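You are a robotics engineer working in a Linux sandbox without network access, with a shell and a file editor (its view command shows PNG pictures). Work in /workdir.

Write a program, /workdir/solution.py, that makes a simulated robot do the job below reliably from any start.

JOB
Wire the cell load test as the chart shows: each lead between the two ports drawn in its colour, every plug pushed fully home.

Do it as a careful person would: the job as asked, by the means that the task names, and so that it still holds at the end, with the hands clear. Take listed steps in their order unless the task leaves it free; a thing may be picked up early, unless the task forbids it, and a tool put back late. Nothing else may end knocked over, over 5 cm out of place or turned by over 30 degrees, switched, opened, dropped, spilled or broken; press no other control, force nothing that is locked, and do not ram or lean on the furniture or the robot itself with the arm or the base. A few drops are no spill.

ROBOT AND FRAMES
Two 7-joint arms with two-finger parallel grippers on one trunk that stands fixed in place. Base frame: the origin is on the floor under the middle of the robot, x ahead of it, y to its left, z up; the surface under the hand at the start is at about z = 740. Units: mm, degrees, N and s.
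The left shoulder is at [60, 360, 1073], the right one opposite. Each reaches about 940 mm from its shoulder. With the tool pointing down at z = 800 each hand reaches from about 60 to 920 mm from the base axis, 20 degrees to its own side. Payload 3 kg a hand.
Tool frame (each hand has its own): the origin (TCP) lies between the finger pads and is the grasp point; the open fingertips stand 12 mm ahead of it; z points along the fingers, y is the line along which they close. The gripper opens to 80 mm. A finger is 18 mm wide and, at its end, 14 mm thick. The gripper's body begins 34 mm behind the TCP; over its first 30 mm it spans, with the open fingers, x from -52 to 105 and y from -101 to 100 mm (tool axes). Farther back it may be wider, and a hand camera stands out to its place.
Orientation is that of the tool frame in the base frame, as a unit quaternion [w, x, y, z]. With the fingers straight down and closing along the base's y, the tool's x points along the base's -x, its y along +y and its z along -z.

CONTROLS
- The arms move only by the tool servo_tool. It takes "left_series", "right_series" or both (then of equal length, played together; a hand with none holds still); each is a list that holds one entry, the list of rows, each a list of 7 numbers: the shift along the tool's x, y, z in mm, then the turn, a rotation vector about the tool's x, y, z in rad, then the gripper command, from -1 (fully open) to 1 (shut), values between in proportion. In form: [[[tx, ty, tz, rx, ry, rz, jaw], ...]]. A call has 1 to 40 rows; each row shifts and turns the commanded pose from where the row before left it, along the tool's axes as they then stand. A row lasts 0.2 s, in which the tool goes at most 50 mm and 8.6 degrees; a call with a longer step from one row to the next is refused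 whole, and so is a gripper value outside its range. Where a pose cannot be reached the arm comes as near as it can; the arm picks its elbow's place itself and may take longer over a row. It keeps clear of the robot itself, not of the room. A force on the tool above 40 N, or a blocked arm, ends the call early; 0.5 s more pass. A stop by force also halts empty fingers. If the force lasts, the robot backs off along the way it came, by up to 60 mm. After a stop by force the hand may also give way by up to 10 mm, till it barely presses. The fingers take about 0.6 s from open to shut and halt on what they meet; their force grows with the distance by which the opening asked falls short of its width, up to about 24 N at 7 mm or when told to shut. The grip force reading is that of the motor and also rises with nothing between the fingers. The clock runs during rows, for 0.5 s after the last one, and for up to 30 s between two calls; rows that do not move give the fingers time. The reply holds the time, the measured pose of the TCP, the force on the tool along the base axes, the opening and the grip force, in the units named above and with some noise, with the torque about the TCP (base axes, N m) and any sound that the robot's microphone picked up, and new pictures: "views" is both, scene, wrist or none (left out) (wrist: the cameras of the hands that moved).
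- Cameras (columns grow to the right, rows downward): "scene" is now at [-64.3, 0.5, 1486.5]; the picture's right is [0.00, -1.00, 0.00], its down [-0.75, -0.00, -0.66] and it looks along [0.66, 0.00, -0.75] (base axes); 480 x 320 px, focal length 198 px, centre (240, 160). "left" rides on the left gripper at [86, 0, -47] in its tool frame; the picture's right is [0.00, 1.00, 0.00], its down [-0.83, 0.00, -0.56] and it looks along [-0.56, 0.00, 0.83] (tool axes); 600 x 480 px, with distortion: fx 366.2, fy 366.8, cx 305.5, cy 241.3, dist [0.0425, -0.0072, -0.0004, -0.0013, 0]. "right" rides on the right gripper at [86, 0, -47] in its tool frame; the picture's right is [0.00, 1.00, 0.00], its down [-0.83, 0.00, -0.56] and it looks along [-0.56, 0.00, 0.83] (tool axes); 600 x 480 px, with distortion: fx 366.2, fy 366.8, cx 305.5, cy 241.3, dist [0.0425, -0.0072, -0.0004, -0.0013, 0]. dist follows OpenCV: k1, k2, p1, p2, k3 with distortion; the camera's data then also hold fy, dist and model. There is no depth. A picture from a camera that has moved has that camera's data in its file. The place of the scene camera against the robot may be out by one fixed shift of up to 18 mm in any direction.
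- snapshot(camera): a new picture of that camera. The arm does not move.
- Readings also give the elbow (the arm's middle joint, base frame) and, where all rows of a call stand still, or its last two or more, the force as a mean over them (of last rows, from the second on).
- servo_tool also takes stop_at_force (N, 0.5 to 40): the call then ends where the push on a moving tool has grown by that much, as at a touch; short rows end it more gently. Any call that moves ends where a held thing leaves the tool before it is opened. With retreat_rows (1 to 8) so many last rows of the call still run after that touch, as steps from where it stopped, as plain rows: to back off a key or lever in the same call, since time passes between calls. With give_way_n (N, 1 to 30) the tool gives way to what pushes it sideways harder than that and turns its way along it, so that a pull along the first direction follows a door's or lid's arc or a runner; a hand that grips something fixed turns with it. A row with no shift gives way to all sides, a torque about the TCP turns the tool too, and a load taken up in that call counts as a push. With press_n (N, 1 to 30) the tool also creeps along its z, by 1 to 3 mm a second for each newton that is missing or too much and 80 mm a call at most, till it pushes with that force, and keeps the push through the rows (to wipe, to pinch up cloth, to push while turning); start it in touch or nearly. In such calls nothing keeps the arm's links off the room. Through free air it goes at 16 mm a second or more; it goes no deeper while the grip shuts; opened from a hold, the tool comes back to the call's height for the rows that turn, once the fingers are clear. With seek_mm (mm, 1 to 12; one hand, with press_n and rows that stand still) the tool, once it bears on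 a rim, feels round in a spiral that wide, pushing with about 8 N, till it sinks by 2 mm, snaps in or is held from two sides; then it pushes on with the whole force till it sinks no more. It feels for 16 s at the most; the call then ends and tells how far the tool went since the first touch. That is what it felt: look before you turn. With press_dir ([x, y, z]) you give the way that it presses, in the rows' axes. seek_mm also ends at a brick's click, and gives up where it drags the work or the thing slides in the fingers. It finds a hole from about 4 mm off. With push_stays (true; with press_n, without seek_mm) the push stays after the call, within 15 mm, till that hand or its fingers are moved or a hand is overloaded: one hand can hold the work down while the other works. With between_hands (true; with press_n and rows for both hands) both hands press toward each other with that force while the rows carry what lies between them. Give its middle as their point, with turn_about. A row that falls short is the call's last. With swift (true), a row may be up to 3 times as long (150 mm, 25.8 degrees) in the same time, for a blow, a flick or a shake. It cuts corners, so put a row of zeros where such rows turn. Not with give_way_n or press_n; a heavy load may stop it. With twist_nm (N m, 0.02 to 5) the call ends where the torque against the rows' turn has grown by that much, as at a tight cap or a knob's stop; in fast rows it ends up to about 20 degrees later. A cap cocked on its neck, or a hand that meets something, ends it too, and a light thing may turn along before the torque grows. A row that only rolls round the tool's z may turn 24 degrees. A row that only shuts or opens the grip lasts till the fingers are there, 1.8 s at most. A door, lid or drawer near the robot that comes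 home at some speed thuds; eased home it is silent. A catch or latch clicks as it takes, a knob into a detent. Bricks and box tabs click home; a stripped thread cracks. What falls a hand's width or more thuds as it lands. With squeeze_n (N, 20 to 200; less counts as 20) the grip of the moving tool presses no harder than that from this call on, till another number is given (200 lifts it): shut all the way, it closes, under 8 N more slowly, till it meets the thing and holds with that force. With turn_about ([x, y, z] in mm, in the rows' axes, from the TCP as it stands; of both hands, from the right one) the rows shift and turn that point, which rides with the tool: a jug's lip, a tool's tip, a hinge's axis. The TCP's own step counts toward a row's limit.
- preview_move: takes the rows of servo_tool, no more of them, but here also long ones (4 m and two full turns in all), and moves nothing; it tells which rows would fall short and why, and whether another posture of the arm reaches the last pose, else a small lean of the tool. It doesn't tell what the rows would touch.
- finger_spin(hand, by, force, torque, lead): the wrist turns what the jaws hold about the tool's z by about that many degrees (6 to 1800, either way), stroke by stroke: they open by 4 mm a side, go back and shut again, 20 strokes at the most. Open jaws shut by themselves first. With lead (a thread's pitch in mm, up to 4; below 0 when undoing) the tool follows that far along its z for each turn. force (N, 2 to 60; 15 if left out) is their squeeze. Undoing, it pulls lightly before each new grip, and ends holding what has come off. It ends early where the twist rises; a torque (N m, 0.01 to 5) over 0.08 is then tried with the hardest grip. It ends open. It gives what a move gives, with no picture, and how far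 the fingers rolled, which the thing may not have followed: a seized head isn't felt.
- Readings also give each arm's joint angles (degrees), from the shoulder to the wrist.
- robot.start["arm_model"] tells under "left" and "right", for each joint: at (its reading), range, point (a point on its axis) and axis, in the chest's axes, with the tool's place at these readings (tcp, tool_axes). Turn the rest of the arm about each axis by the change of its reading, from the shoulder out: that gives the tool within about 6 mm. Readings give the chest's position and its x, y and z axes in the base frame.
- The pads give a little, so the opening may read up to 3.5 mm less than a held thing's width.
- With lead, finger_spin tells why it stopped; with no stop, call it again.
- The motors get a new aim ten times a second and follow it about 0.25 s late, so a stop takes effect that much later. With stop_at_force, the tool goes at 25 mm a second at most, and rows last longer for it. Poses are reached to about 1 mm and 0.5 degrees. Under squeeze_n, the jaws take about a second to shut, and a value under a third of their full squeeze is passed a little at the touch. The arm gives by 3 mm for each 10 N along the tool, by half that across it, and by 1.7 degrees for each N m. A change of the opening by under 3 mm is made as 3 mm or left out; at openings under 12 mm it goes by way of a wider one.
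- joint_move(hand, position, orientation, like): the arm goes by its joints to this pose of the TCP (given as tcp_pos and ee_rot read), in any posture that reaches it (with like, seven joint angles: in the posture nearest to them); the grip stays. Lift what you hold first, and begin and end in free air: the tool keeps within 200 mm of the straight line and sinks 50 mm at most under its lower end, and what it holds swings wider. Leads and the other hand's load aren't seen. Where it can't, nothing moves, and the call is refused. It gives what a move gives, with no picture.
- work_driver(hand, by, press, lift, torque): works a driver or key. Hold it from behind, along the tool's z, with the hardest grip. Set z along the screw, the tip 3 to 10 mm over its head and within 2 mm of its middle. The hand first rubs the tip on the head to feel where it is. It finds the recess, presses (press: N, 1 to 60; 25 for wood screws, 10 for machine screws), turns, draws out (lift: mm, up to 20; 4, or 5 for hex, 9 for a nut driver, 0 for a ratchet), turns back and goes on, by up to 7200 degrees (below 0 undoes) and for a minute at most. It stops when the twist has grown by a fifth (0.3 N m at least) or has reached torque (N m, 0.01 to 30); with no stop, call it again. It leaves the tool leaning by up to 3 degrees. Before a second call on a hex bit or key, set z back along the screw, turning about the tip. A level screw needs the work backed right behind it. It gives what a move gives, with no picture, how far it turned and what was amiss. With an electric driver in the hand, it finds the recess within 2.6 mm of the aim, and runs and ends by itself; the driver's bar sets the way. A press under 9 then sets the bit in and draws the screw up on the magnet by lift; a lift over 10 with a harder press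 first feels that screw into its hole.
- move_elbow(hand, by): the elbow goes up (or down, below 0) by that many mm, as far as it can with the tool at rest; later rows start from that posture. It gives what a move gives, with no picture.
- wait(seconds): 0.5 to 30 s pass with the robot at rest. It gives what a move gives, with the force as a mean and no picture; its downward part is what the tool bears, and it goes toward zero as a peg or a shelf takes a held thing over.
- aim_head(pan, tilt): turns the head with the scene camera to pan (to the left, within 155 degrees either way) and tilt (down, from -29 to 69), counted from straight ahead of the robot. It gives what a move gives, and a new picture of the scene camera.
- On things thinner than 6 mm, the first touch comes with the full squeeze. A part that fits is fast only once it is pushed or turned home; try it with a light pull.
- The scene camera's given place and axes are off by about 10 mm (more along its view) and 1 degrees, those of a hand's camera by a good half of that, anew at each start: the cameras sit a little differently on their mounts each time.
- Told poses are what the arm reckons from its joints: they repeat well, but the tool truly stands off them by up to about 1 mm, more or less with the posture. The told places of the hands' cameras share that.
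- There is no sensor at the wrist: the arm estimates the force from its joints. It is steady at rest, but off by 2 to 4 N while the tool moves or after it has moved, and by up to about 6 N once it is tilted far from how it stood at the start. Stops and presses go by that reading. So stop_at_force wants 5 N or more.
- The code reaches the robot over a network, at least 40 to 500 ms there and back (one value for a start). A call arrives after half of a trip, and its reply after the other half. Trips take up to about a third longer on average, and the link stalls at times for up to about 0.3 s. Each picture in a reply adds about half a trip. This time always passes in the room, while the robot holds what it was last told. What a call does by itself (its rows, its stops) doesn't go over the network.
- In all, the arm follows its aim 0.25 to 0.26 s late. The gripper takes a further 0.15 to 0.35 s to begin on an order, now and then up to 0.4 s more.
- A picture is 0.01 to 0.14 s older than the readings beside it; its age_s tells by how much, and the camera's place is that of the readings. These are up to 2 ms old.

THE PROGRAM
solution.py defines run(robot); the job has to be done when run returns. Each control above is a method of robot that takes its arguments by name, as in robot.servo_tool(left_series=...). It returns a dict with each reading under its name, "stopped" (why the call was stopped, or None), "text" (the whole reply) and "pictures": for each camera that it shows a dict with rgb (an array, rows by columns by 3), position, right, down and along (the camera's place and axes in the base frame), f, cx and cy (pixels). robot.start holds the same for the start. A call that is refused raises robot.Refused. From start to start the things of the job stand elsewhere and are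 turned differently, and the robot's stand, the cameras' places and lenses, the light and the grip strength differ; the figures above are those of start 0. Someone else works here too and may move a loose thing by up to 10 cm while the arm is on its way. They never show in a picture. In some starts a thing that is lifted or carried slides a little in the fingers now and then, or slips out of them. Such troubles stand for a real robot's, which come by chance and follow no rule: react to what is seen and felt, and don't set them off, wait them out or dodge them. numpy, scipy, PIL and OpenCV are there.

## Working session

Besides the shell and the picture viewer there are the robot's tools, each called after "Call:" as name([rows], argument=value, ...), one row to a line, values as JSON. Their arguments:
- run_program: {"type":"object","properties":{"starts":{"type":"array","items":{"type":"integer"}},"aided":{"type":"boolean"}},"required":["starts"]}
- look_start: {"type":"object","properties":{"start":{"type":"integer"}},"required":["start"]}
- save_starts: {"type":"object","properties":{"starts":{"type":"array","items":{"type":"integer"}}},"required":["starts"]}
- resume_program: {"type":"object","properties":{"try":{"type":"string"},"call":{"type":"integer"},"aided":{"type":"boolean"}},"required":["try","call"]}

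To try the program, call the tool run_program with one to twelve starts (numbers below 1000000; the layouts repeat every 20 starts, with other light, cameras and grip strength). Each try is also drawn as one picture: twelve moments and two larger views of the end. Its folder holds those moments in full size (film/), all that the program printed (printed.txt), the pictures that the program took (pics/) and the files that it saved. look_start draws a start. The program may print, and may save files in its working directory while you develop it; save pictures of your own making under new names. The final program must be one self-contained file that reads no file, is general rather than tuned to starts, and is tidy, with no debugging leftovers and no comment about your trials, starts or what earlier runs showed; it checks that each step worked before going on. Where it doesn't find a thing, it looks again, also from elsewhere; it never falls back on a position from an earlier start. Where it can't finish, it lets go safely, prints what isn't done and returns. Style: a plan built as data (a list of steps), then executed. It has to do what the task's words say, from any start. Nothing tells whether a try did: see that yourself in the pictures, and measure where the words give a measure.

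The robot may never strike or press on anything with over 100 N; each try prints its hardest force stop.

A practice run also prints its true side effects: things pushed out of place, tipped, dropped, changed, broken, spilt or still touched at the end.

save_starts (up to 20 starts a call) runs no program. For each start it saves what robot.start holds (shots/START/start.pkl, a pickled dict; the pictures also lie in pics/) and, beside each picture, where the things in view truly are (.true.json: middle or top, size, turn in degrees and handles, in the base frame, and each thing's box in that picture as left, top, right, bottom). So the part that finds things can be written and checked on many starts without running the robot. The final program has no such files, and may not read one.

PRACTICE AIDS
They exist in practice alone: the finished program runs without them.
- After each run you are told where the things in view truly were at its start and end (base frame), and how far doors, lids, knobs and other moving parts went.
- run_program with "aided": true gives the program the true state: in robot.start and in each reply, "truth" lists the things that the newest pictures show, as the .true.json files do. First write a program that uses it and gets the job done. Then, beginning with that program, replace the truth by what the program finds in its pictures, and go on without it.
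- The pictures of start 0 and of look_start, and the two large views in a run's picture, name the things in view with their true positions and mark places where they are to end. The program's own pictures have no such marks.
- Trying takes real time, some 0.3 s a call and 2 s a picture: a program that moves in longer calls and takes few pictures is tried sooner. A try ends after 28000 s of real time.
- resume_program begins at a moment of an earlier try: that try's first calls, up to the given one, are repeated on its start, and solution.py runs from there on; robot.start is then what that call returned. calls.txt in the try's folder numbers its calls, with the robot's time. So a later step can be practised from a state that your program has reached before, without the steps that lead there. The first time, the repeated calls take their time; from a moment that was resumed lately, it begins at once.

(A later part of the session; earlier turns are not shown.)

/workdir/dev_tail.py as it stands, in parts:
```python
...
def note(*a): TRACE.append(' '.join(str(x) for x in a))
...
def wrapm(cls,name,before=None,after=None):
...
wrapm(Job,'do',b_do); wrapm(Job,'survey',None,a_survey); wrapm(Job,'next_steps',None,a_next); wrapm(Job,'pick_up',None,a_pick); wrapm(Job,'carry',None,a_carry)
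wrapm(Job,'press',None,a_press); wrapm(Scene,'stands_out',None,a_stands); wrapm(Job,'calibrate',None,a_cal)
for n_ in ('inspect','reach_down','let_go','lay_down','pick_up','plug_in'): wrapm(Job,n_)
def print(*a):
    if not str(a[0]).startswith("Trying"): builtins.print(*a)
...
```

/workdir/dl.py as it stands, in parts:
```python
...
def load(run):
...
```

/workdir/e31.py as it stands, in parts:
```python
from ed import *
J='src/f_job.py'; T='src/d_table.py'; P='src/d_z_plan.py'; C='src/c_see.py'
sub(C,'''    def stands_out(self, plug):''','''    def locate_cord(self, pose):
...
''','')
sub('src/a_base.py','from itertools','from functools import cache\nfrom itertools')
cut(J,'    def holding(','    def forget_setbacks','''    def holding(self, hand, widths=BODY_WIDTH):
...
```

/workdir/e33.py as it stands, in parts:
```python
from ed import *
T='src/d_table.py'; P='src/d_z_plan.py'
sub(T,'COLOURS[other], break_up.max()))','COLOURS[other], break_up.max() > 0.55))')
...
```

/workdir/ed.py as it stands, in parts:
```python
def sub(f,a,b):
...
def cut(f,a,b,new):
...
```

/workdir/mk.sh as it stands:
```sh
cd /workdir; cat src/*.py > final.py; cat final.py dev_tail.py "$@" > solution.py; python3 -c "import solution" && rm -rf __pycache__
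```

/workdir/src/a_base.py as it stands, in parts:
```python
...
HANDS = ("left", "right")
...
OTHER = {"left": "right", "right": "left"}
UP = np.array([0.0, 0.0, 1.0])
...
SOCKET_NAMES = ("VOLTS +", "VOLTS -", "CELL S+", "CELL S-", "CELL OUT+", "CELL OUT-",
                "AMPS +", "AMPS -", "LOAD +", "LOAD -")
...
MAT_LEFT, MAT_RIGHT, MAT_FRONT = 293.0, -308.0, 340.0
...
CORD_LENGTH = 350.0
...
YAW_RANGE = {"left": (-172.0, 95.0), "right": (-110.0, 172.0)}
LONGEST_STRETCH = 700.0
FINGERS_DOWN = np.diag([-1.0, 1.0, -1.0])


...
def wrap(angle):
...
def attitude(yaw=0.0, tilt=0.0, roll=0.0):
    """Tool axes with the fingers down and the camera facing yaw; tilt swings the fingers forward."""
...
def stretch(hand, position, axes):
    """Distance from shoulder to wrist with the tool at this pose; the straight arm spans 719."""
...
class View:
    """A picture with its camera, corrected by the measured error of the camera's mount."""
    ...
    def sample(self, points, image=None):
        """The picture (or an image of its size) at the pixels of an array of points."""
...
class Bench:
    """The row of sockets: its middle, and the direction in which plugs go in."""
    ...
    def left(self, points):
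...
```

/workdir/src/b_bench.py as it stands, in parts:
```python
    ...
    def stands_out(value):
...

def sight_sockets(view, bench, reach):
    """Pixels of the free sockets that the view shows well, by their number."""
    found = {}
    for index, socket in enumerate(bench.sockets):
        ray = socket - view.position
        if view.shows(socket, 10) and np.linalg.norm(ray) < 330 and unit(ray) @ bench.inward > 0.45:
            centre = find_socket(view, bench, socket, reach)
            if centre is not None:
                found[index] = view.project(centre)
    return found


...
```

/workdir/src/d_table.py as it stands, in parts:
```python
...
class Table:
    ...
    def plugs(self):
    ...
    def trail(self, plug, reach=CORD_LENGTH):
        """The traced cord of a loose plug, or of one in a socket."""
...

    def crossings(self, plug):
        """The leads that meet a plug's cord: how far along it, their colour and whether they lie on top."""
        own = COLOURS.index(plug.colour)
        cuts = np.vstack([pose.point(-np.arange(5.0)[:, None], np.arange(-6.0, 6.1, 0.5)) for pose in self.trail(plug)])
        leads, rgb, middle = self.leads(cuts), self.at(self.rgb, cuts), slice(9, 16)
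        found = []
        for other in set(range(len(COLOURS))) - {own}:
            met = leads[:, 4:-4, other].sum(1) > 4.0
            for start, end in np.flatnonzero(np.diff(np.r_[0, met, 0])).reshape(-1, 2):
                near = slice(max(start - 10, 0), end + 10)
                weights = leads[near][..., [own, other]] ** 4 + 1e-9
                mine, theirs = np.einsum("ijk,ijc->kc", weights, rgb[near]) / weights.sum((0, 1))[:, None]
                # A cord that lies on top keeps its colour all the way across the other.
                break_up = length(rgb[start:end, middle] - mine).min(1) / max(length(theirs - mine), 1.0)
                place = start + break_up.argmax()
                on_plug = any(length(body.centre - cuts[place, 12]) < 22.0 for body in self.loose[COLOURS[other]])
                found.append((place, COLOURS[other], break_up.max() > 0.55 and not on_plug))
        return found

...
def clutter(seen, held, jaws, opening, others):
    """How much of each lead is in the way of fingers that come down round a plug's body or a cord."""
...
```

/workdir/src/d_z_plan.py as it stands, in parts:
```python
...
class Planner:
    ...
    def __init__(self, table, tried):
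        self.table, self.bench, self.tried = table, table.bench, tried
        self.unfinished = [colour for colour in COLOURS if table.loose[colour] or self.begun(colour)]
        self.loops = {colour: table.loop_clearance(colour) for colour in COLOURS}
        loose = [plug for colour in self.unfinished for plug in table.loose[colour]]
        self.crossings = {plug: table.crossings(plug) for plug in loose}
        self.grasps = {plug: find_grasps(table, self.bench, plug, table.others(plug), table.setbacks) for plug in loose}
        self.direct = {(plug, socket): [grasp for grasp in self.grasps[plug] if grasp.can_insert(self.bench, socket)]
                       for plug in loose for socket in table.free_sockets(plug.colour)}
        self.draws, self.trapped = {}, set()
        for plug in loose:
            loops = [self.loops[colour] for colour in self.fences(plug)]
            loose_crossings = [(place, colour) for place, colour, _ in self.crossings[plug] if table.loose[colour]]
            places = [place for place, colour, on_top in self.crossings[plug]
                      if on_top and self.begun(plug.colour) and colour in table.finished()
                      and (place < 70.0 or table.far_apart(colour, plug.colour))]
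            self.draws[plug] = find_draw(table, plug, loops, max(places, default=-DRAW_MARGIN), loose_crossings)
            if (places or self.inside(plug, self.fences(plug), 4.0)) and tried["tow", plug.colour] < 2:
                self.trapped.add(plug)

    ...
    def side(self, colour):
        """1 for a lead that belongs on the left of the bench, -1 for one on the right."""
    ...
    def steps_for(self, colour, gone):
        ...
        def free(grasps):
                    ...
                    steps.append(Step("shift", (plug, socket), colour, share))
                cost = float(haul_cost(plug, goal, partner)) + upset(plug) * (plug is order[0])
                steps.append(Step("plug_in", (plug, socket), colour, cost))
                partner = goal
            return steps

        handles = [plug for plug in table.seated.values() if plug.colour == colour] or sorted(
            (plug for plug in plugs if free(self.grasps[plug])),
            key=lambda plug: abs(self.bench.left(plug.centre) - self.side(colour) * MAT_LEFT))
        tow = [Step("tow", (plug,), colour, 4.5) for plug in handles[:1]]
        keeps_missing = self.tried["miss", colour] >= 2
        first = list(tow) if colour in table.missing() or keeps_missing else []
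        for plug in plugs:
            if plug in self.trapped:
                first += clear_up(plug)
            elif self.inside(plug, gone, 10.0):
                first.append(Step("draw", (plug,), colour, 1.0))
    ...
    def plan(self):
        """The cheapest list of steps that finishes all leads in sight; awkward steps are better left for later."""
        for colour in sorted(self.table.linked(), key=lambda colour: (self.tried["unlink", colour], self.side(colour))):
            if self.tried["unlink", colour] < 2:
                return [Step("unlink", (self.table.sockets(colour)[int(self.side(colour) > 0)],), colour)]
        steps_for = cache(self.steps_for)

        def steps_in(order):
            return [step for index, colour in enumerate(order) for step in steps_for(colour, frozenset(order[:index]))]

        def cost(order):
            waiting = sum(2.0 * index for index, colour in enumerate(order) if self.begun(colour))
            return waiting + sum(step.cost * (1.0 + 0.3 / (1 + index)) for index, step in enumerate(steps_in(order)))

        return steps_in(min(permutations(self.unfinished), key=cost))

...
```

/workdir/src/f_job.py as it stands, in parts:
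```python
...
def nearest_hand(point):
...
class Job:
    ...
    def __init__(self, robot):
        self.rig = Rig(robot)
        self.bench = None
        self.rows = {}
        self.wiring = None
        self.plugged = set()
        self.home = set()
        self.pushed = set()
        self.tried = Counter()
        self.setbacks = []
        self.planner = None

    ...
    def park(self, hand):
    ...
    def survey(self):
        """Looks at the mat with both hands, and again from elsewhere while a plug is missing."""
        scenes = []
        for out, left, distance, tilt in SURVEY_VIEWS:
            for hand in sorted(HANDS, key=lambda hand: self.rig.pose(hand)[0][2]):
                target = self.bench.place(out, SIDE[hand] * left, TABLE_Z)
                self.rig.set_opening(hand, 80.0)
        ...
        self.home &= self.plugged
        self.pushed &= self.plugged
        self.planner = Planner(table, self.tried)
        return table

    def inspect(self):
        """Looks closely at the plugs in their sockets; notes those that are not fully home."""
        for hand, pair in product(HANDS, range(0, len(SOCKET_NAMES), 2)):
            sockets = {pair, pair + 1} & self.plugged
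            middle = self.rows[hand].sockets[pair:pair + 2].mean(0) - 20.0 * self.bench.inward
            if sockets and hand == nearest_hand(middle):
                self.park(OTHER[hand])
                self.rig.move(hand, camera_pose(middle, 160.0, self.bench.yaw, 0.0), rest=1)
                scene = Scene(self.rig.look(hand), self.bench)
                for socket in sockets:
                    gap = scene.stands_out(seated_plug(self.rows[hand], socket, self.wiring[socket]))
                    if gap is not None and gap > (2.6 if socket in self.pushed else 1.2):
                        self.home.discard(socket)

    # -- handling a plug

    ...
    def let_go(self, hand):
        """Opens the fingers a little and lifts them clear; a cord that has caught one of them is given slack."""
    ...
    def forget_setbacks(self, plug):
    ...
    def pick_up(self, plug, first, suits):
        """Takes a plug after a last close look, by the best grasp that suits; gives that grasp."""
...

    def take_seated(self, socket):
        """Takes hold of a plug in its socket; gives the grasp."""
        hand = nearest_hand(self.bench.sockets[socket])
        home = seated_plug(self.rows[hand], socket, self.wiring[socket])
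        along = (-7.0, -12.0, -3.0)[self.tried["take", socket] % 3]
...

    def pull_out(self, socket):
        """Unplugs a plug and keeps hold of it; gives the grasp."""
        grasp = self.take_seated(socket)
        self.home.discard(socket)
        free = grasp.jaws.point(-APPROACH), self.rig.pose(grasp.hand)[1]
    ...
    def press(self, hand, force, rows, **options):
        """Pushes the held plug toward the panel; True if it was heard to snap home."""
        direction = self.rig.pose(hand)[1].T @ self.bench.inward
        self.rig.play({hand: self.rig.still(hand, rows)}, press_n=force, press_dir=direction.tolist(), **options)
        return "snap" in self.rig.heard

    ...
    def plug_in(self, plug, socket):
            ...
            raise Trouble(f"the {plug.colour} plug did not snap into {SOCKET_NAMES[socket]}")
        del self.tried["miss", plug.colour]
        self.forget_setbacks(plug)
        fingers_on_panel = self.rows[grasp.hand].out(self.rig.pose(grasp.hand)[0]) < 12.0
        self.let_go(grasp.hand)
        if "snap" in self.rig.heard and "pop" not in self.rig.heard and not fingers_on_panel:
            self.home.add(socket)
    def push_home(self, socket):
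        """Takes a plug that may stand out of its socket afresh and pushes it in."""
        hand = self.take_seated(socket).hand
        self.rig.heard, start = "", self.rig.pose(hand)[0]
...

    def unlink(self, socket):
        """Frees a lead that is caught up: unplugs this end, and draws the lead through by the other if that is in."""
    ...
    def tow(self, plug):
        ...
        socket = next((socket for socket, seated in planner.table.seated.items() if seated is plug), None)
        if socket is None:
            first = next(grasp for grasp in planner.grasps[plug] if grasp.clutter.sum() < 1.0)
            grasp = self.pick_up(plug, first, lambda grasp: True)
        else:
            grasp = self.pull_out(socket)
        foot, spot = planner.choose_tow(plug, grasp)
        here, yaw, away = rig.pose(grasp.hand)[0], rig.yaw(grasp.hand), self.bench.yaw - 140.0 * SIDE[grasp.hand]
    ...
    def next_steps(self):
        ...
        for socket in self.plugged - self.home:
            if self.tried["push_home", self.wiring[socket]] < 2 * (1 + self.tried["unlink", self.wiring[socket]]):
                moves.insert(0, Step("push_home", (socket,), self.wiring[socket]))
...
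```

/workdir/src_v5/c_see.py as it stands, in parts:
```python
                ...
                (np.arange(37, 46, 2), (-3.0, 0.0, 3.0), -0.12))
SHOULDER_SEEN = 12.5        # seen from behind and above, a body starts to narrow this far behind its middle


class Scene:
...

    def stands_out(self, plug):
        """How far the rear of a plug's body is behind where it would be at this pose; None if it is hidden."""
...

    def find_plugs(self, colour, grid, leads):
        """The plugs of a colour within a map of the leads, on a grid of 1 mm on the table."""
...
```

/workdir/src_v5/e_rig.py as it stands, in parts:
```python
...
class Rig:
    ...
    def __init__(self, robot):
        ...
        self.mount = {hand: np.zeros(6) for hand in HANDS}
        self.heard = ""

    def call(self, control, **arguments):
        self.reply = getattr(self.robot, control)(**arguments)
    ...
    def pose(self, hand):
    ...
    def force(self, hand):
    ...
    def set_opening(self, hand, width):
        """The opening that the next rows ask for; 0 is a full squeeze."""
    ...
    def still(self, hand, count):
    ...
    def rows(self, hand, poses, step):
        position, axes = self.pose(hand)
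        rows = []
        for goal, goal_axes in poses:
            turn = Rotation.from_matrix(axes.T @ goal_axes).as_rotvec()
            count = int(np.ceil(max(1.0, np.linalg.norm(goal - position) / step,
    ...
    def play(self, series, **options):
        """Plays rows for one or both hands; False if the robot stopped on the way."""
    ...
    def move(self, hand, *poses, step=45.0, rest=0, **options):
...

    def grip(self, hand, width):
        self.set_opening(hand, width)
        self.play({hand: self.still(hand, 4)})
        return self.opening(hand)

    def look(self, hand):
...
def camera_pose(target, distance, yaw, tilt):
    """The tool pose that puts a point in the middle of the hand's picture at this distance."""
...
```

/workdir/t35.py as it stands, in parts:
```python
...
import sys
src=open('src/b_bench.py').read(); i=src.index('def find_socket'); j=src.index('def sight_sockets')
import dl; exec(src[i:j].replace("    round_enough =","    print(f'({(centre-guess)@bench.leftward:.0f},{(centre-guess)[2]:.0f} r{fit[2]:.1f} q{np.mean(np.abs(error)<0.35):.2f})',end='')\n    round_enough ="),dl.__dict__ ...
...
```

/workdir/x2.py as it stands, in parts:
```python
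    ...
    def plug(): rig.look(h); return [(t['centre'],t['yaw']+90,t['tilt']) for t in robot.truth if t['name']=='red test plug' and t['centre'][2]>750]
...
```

```bash
cd /workdir && python3 - <<'E'
from ed import *
cut('src/c_see.py','    def stands_out(self, plug):','    def find_plugs','')
sub('src/c_see.py','''SHOULDER_SEEN = 12.5        # seen from behind and above, a body starts to narrow this far behind its middle
''','')
sub('src/b_bench.py','''def sight_sockets''','''def gap_at_socket(view, bench, socket):
    """How far a plug stands out: seen from behind and above, more of the socket's dark ring shows beyond it."""
    out, aside = np.arange(12.0, -4.0, -0.2), np.arange(-2.5, 2.6, 0.5)
    top = bench.sockets[socket] - out[:, None, None] * bench.inward + aside[:, None] * bench.leftward + 5.6 * UP
    light = view.sample(top)[..., 1].mean(1) + 4.0
    change, out = (light[5:] - light[:-5]) / (light[5:] + light[:-5]), out[5:] + 0.5
    rim = out[np.argmax(change - 2.0 * (out > 0.3))]
    return out[np.argmin(change + 2.0 * (out <= rim))] - rim - 1.4


def sight_sockets''')
cut('src/f_job.py','    def inspect(self):','    # -- handling a plug','''    def inspect(self):
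        """Looks closely at the plugs in their sockets, each time from another side; notes those that stand out."""
        yaw = self.bench.yaw + (0.0, 10.0, -10.0)[self.tried["inspect"] % 3]
        self.tried["inspect"] += 1
        for hand, pair in product(HANDS, range(0, len(SOCKET_NAMES), 2)):
            sockets = {pair, pair + 1} & self.plugged
            middle = self.rows[hand].sockets[pair:pair + 2].mean(0) - 20.0 * self.bench.inward
            if sockets and hand == nearest_hand(middle):
                self.park(OTHER[hand])
                self.rig.move(hand, camera_pose(middle, 160.0, yaw, 0.0), rest=1)
                view = self.rig.look(hand)
                self.home -= {socket for socket in sockets if gap_at_socket(view, self.rows[hand], socket)
                              > (1.5 if self.tried["push", socket] else 0.7)}

''')
sub('src/f_job.py','''        self.pushed = set()
''','')
sub('src/f_job.py','''        self.pushed &= self.plugged
''','')
sub('src/f_job.py','''        fingers_on_panel = self.rows[grasp.hand].out(self.rig.pose(grasp.hand)[0]) < 12.0
''','')
sub('src/f_job.py',' and not fingers_on_panel:',':')
sub('src/f_job.py','''        del self.tried["miss", plug.colour]
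        self.forget_setbacks(plug)
''','''        del self.tried["miss", plug.colour], self.tried["push", socket]
        self.forget_setbacks(plug)
''')
cut('src/f_job.py','        hand = self.take_seated(socket).hand','    def unlink','''        self.tried["push", socket] += 1
        hand = self.take_seated(socket).hand
        self.press(hand, 30.0, 10)
        self.let_go(hand)
        self.home.add(socket)

''')
sub('src/f_job.py','''            if self.tried["push_home", self.wiring[socket]] < 2 * (1 + self.tried["unlink", self.wiring[socket]]):''','''            if self.tried["push", socket] < 2:''')
# drift after a press
sub('src/f_job.py','''        direction = self.rig.pose(hand)[1].T @ self.bench.inward
        self.rig.play({hand: self.rig.still(hand, rows)}, press_n=force, press_dir=direction.tolist(), **options)
''','''        self.rig.press(hand, self.bench.inward, force, rows, **options)
''')
sub('src/e_rig.py','''    def grip(self, hand, width):
        self.set_opening(hand, width)
        self.play({hand: self.still(hand, 4)})
''','''    def press(self, hand, direction, force, rows, **options):
        along = self.pose(hand)[1].T @ direction
        self.play({hand: self.still(hand, rows)}, press_n=force, press_dir=along.tolist(), **options)
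        self.strain[hand] = -GIVE * (self.force(hand) @ direction) * direction

    def grip(self, hand, width):
        """Sets the opening and then takes any strain off the arm; gives the opening that is reached."""
        self.set_opening(hand, width)
        self.play({hand: self.still(hand, 4) + self.rows(hand, [self.pose(hand)], 45.0)})
''')
sub('src/e_rig.py','''        position, axes = self.pose(hand)
        rows = []
''','''        position, axes = self.pose(hand)
        position += self.strain.pop(hand, 0.0)
        rows = []
''')
sub('src/e_rig.py','''        self.heard = ""
''','''        self.heard = ""
        self.strain = {}        # how far a press has left a hand's commanded pose ahead of the hand
''')
sub('src/a_base.py','''LONGEST_STRETCH = 700.0
''','''LONGEST_STRETCH = 700.0
GIVE = 0.25             # mm that the arm yields for each newton
''')
# towing hand
sub('src/d_table.py','''    def crossings(self, plug):''','''    def towing_hand(self, plug):
        """The hand that lays this plug's lead so that the bend set in its cord faces the robot."""
        turning = wrap(np.diff([pose.yaw for pose in self.trail(plug, 0.75 * CORD_LENGTH)])).sum()
        return "right" if turning > 0 else "left"

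    def crossings(self, plug):''')
sub('src/d_z_plan.py','''            key=lambda plug: abs(self.bench.left(plug.centre) - self.side(colour) * MAT_LEFT))''','''            key=lambda plug: not free([grasp for grasp in self.grasps[plug] if grasp.hand == self.towing_hands[plug]]))''')
sub('src/d_z_plan.py','''        self.grasps = {''','''        self.towing_hands = {plug: table.towing_hand(plug) for plug in table.plugs()}
        self.grasps = {''')
sub('src/d_z_plan.py','[int(self.side(colour) > 0)]','[int(self.side(colour) < 0)]')
sub('src/f_job.py','''    def take_seated(self, socket):
        """Takes hold of a plug in its socket; gives the grasp."""
        hand = nearest_hand(self.bench.sockets[socket])
''','''    def take_seated(self, socket, hand=None):
        """Takes hold of a plug in its socket, with this hand if it reaches; gives the grasp."""
        if hand is None or stretch(hand, self.bench.sockets[socket], attitude(self.bench.yaw, 6.0)) > LONGEST_STRETCH:
            hand = nearest_hand(self.bench.sockets[socket])
''')
sub('src/f_job.py','''    def pull_out(self, socket):''','''    def pull_out(self, socket, hand=None):''')
sub('src/f_job.py','''        grasp = self.take_seated(socket)
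''','''        grasp = self.take_seated(socket, hand)
''')
sub('src/f_job.py','''        if socket is None:
            first = next(grasp for grasp in planner.grasps[plug] if grasp.clutter.sum() < 1.0)
            grasp = self.pick_up(plug, first, lambda grasp: True)
        else:
            grasp = self.pull_out(socket)
''','''        hand = planner.towing_hands[plug]
        if socket is None:
            first = min(planner.grasps[plug], key=lambda grasp: (grasp.clutter.sum() >= 1.0, grasp.hand != hand))
            grasp = self.pick_up(plug, first, lambda grasp: True)
        else:
            grasp = self.pull_out(socket, hand)
''')
s=open('dev_tail.py').read()
s=s.replace("wrapm(Scene,'stands_out',None,a_stands); ","")
s=s.replace("def print(*a):","""_gap=gap_at_socket
def gap_at_socket(view,bench,socket):
    g=_gap(view,bench,socket); note('    stands_out',socket,round(float(g),1)); return g
def print(*a):""")
open('dev_tail.py','w').write(s)
E
sh mk.sh; sed -i 's/ -2 0 c0\\/ -[23] 0 c0\\/' tt.sh; cat > t40.py <<'E'
from dl import *
D=pickle.load(open('seated.pkl','rb'))
for r,s,p,m,row in D:
    g=gap_at_socket(View({**p,'rgb':cv2.imdecode(p['rgb'],1)},m),Bench(*row),s)
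    if g>0.7: print(r,s,round(g,1),end=' | ')
E
python3 t40.py; python3 vt.py 023_start51 0 9
```

```text
01928 8 0.8 | 01938 4 2.8 | 02032 6 2.0 | 02146 7 0.8 | 02147 4 2.8 | 02147 6 1.0 | 02358 3 1.8 | 25
(792, 1516, 3)
```

View /workdir/view/m.png

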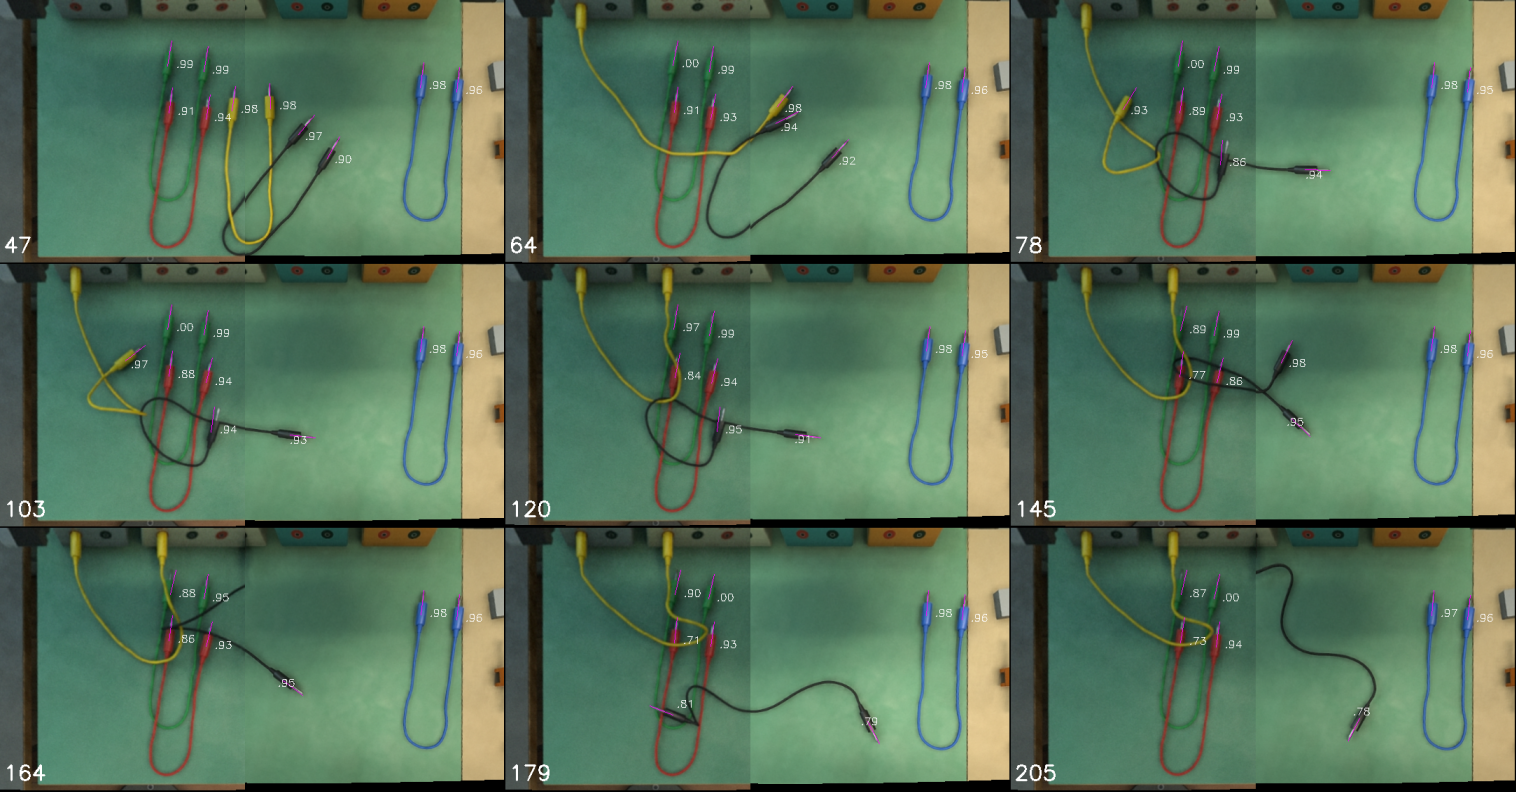

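```bash
cd /workdir && ls && wc -l src/*.py && cat mk.sh && ls runs | tail -15
```

```text
P0.pkl
a.txt
b.txt
cal0.pkl
camx.py
cross.pkl
dev_tail.py
dl.py
e30.py
e31.py
e32.py
e33.py
ed.py
exp_tail.py
final.py
inhand.pkl
lib0.py
lib1.py
mk.sh
mont.py
pics
res.py
res_tail.py
runs
seated.pkl
shots
solution.py
src
src_v2
src_v3
src_v4
src_v5
start0
t1.py
t10.py
t11.py
t12.py
t13.py
t14.py
t2.py
t20.py
t21.py
t22.py
t23.py
t24.py
t25.py
t26.py
t27.py
t28.py
t29.py
t3.py
t30.py
t31.py
t32.py
t33.py
t34.py
t35.py
t36.py
t37.py
t38.py
t39.py
t4.py
t40.py
t5.py
t6.py
t7.py
t8.py
t9.py
tr.sh
tt.sh
view
vp.py
vt.py
x1.py
x2.py
x3.py
x4.py
  195 src/a_base.py
  111 src/b_bench.py
  189 src/c_see.py
  329 src/d_table.py
  207 src/d_z_plan.py
  107 src/e_rig.py
  424 src/f_job.py
 1562 total
cd /workdir; cat src/*.py > final.py; cat final.py dev_tail.py "$@" > solution.py; python3 -c "import solution" && rm -rf __pycache__
021_start46
021_start47
021_start48
021_start49
022_start42
023_start50
023_start51
023_start52
023_start53
023_start54
023_start55
023_start56
023_start57
023_start58
023_start59
```

```bash
cd /workdir && cat src/a_base.py src/b_bench.py
```

```text
"""Wire the cell load test: every lead between the two sockets that the chart draws in its colour.

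Units are mm, degrees and N; places are in the robot's base frame unless said otherwise.
"""
from collections import Counter
from dataclasses import dataclass, replace
from functools import cache
from itertools import combinations, permutations, product

import cv2
import numpy as np
from scipy.optimize import least_squares
from scipy.spatial.transform import Rotation

HANDS = ("left", "right")
COLOURS = ("red", "yellow", "green", "blue", "black")
SIDE = {"left": 1.0, "right": -1.0}
OTHER = {"left": "right", "right": "left"}
UP = np.array([0.0, 0.0, 1.0])

# The bench: sockets counted from the left, red and black by turns.
TABLE_Z = 740.0
SOCKET_Z = TABLE_Z + 26.0
SOCKET_OFFSETS = np.array([0, 40, 116, 156, 196, 236, 312, 352, 428, 468]) - 234.0
SOCKET_NAMES = ("VOLTS +", "VOLTS -", "CELL S+", "CELL S-", "CELL OUT+", "CELL OUT-",
                "AMPS +", "AMPS -", "LOAD +", "LOAD -")
SOCKET_RADIUS = 7.8
# What stands behind the panels: from how far back, how high, its middle (to the left) and half its width.
INSTRUMENT_TOPS = ((-1.5, 52.0, 0.0, 275.0), (38.0, 58.0, 0.0, 275.0), (53.0, 80.0, 0.0, 275.0),
                   (16.0, 59.5, 214.0, 45.0), (16.0, 59.5, -98.0, 45.0))
MAT_LEFT, MAT_RIGHT, MAT_FRONT = 293.0, -308.0, 340.0

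# A plug, along its axis from the middle of its body; the pin points forward.
BODY_HALF = 16.0
PIN_END = 33.0
SLEEVE_END = -27.0
SEATED_OUT = 15.5
BODY_RADIUS = 6.0
CORD_LENGTH = 350.0
LYING_Z = TABLE_Z + BODY_RADIUS

# The robot.
SHOULDER = {"left": np.array([60.0, 360.0, 1073.0]), "right": np.array([60.0, -360.0, 1073.0])}
YAW_RANGE = {"left": (-172.0, 95.0), "right": (-110.0, 172.0)}
LONGEST_STRETCH = 700.0
GIVE = 0.25             # mm that the arm yields for each newton
FINGERS_DOWN = np.diag([-1.0, 1.0, -1.0])


class Trouble(Exception):
    """A step could not be done."""


# ---------------------------------------------------------------- geometry

def heading(yaw):
    yaw = np.radians(yaw)
    return np.stack([np.cos(yaw), np.sin(yaw), np.zeros_like(yaw)], -1)


def bearing(vector):
    return np.degrees(np.arctan2(vector[..., 1], vector[..., 0]))


def length(vector):
    return np.linalg.norm(vector, axis=-1)


def wrap(angle):
    return (angle + 180.0) % 360.0 - 180.0


def ramp(value, start, end):
    """0 at start and before, 1 at end and beyond."""
    return np.clip((value - start) / (end - start), 0.0, 1.0)


def unit(vector):
    return vector / np.linalg.norm(vector, axis=-1, keepdims=True)


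def at_height(points, z):
    return np.asarray(points, float) * [1.0, 1.0, 0.0] + z * UP


def attitude(yaw=0.0, tilt=0.0, roll=0.0):
    """Tool axes with the fingers down and the camera facing yaw; tilt swings the fingers forward."""
    return Rotation.from_euler("ZYX", [yaw, -tilt, roll], degrees=True).as_matrix() @ FINGERS_DOWN


def stretch(hand, position, axes):
    """Distance from shoulder to wrist with the tool at this pose; the straight arm spans 719."""
    flange = np.asarray(position) - 207.0 * axes[:, 2] - SHOULDER[hand]
    along = flange @ axes[:, 2]
    across = length(flange - along[..., None] * axes[:, 2])
    return np.hypot(along, across - 88.0)


def look_up(image, pixels):
    """The image's values at an array of (column, row) places."""
    flat = np.asarray(pixels, np.float32).reshape(-1, 2)
    grid = np.resize(flat, (len(flat) // 256 + 1, 256, 2))
    values = cv2.remap(image, grid, None, cv2.INTER_LINEAR, borderMode=cv2.BORDER_REPLICATE)
    return values.reshape((-1,) + image.shape[2:])[:len(flat)].reshape(np.shape(pixels)[:-1] + image.shape[2:])


class View:
    """A picture with its camera, corrected by the measured error of the camera's mount."""

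    def __init__(self, picture, mount=np.zeros(6)):
        self.picture = picture
        self.rgb = np.ascontiguousarray(picture["rgb"])
        u, _, vt = np.linalg.svd(np.array([picture[k] for k in ("right", "down", "along")]).T)
        told = u @ vt
        self.position = np.array(picture["position"], float) + told @ mount[:3]
        self.axes = told @ Rotation.from_rotvec(mount[3:], degrees=True).as_matrix()
        self.matrix = np.array([[picture["f"], 0.0, picture["cx"]],
                                [0.0, picture.get("fy", picture["f"]), picture["cy"]],
                                [0.0, 0.0, 1.0]])
        self.distortion = np.array(picture.get("dist", np.zeros(5)), float)
        self.hidden = np.zeros(self.rgb.shape[:2], np.uint8)

    def hide(self, corners):
        """Marks the part of the picture that a body with these corners covers."""
        cv2.fillConvexPoly(self.hidden, cv2.convexHull(np.rint(self.project(corners)).astype(np.int32)), 1)

    def project(self, points):
        """Pixels of points; those behind or far beside the camera land far outside the picture."""
        local = (np.asarray(points, float) - self.position) @ self.axes
        depth = np.maximum(local[..., 2], 1e-3)
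        x, y = (np.clip(local[..., i] / depth, -1.6, 1.6) for i in (0, 1))
        k1, k2, p1, p2, k3 = self.distortion
        r2 = x * x + y * y
        gain = 1 + r2 * (k1 + r2 * (k2 + r2 * k3))
        bent = np.stack([x * gain + 2 * p1 * x * y + p2 * (r2 + 2 * x * x),
                         y * gain + 2 * p2 * x * y + p1 * (r2 + 2 * y * y)], -1)
        return bent * self.matrix.diagonal()[:2] + self.matrix[:2, 2]

    def rays(self, pixels):
        flat = cv2.undistortPoints(np.asarray(pixels, float).reshape(-1, 1, 2),
                                   self.matrix, self.distortion).reshape(-1, 2)
        return unit(np.c_[flat, np.ones(len(flat))] @ self.axes.T)

    def shows(self, points, margin=1.0):
        pixels = self.project(points)
        size = np.array(self.rgb.shape[1::-1]) - 1
        return np.all((pixels >= margin) & (pixels <= size - margin), axis=-1)

    def meets(self, point, z):
        """Where the line of sight to a point is at this height."""
        ray = point - self.position
        return self.position + ray * (z - self.position[2]) / ray[2]

    def in_sight(self, points):
        return self.shows(points) & (self.sample(points, self.hidden) == 0)

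    def sample(self, points, image=None):
        """The picture (or an image of its size) at the pixels of an array of points."""
        image = self.rgb.astype(np.float32) if image is None else image
        return look_up(image, self.project(points))


@dataclass
class Bench:
    """The row of sockets: its middle, and the direction in which plugs go in."""
    middle: np.ndarray
    yaw: float

    @property
    def inward(self):
        return heading(self.yaw)

    @property
    def leftward(self):
        return heading(self.yaw + 90.0)

    @property
    def sockets(self):
        return self.middle - SOCKET_OFFSETS[:, None] * self.leftward

    def place(self, out, left, z):
        """The point that far out from the panels and that far left of the row's middle."""
        out, left, z = (np.asarray(v, float)[..., None] for v in (out, left, z))
        return at_height(self.middle, 0.0) - out * self.inward + left * self.leftward + z * UP

    def out(self, points):
        return (self.middle - np.asarray(points)) @ self.inward

    def left(self, points):
        return (np.asarray(points) - self.middle) @ self.leftward

    def off_mat(self, points):
        """How far points lie outside the mat."""
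        out, left = self.out(points), self.left(points)
        return np.maximum.reduce([0.0 * out, -out, out - MAT_FRONT, left - MAT_LEFT, MAT_RIGHT - left])


# ---------------------------------------------------------------- seeing the instruments

def log_colour(rgb):
    return np.log(np.asarray(rgb, np.float32) + 8.0)


def find_bench(view):
    """The pose of the socket row that fits a picture from above best, and how well it fits."""
    cell = 2.0
    xs, ys = np.arange(450.0, 1000.0, cell), np.arange(-750.0, 750.0, cell)
    grid = np.stack(np.meshgrid(xs, ys, [SOCKET_Z], indexing="ij"), -1)[:, :, 0]
    colour = cv2.GaussianBlur(log_colour(view.sample(grid)), (0, 0), 1.3)
    seen = view.shows(grid, 12)

    def stands_out(value):
        return np.minimum(value - np.roll(value, 8, 1), value - np.roll(value, -8, 1)) * seen

    # Red sockets lack green, black ones lack every colour; both against the panel to each side.
    red = np.minimum(stands_out(colour[..., 0] - colour[..., 1]), stands_out(-colour[..., 1]))
    black = np.minimum(stands_out(-colour[..., 1]), stands_out(-colour[..., 0]) + 0.15)
    marks = [cv2.dilate(np.clip(m / 0.3, -0.3, 1.0), np.ones((3, 3))) for m in (red, black)]
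    best = (-1.0, None)
    for yaw in np.arange(-24.0, 24.1, 1.0):
        total = np.zeros(seen.shape, np.float32)
        for index, offset in enumerate(SOCKET_OFFSETS):
            shift = np.rint(offset * heading(yaw + 90.0)[:2] / cell).astype(int)
            total += np.roll(marks[index % 2], shift, (0, 1))
        total = cv2.GaussianBlur(total, (0, 0), 0.8)
        peak = np.unravel_index(total.argmax(), total.shape)
        if total[peak] > best[0]:
            best = (float(total[peak]), Bench(grid[peak].copy(), float(yaw)))
    return best[1], best[0]


def find_socket(view, bench, guess, reach):
    """The middle of the socket disc within reach of a guess on the panels' plane, or None.

    A guess that is far out may also be at the wrong distance, so the disc may look smaller or larger.
    """
    angles = np.linspace(0, 2 * np.pi, 40, endpoint=False)
    spokes = np.cos(angles)[:, None] * bench.leftward + np.sin(angles)[:, None] * UP
    image = cv2.GaussianBlur(log_colour(view.rgb), (0, 0), 0.7)
    steps = np.arange(-reach, reach + 0.1, 1.0)
    tries = (guess + steps[:, None, None] * bench.leftward + steps[None, :, None] * UP).reshape(-1, 1, 3)
    scales = 1.0 + reach / 130.0 * np.array([-1.0, 0.0, 1.0])
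    contrast = [np.percentile(length(view.sample(tries + 6.0 * scale * spokes, image)
                                     - view.sample(tries + 9.6 * scale * spokes, image)), 20, axis=1) for scale in scales]
    size, place = np.unravel_index(np.argmax(contrast), np.shape(contrast))
    centre = tries[place, 0]

    radii = scales[size] * np.arange(5.2, 10.5, 0.2)
    design = np.c_[np.cos(angles), np.sin(angles), np.ones(len(angles))]
    smooth = cv2.GaussianBlur(view.rgb.astype(np.float32), (0, 0), 0.7)
    for _ in range(3):
        points = centre + spokes[:, None] * radii[:, None]
        if not view.shows(points).all():
            return None
        edge = np.linalg.norm(np.gradient(view.sample(points, smooth), axis=1), axis=2)
        edge = np.maximum(edge - 0.6 * edge.max(1, keepdims=True), 1e-6)
        rim = edge @ radii / edge.sum(1)
        weight = np.ones(len(angles))
        for _ in range(6):
            fit = np.linalg.lstsq(design * weight[:, None], rim * weight, rcond=None)[0]
            error = rim - design @ fit
            weight = 1 / np.sqrt(1 + (error / 0.2) ** 2)
        centre = centre + fit[0] * bench.leftward + fit[1] * UP
    round_enough = np.mean(np.abs(error) < 0.35) > 0.8 and abs(fit[2] - SOCKET_RADIUS) < 0.5 + reach / 10.0
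    return centre if round_enough else None


def gap_at_socket(view, bench, socket):
    """How far a plug stands out: seen from behind and above, more of the socket's dark ring shows beyond it."""
    out, aside = np.arange(12.0, -4.0, -0.2), np.arange(-2.5, 2.6, 0.5)
    top = bench.sockets[socket] - out[:, None, None] * bench.inward + aside[:, None] * bench.leftward + 5.6 * UP
    light = view.sample(top)[..., 1].mean(1) + 4.0
    change, out = (light[5:] - light[:-5]) / (light[5:] + light[:-5]), out[5:] + 0.5
    rim = out[np.argmax(change - 2.0 * (out > 0.3))]
    return out[np.argmin(change + 2.0 * (out <= rim))] - rim - 1.4


def sight_sockets(view, bench, reach):
    """Pixels of the free sockets that the view shows well, by their number."""
    found = {}
    for index, socket in enumerate(bench.sockets):
        ray = socket - view.position
        if view.shows(socket, 10) and np.linalg.norm(ray) < 330 and unit(ray) @ bench.inward > 0.45:
            centre = find_socket(view, bench, socket, reach)
            if centre is not None:
                found[index] = view.project(centre)
    return found


def fit_mount(pictures, bench):
    """A hand camera's mount error and the row's pose as that hand sees it, and the misfit in px."""
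    mount = np.zeros(6)
    for reach, least in ((20, 3), (12, 4), (4, 6)):
        sightings = [sight_sockets(View(picture, mount), bench, reach) for picture in pictures]
        if sum(len(found) >= 2 for found in sightings) < least:
            return mount, bench, np.inf

        def misfit(x):
            sockets = Bench(x[6:9], x[9]).sockets
            errors = [(View(picture, x[:6]).project(sockets[list(found)]) - list(found.values())).ravel()
                      for picture, found in zip(pictures, sightings) if found]
            return np.concatenate(errors + [x[:3] / 12.0, x[3:6] / 1.5, [(x[8] - SOCKET_Z) / 0.7]])

        fit = least_squares(misfit, np.r_[mount, bench.middle, bench.yaw], loss="soft_l1", f_scale=0.7)
        mount, bench = fit.x[:6], Bench(fit.x[6:9], float(fit.x[9]))
    return mount, bench, float(np.median(np.abs(fit.fun[:-7])))
```

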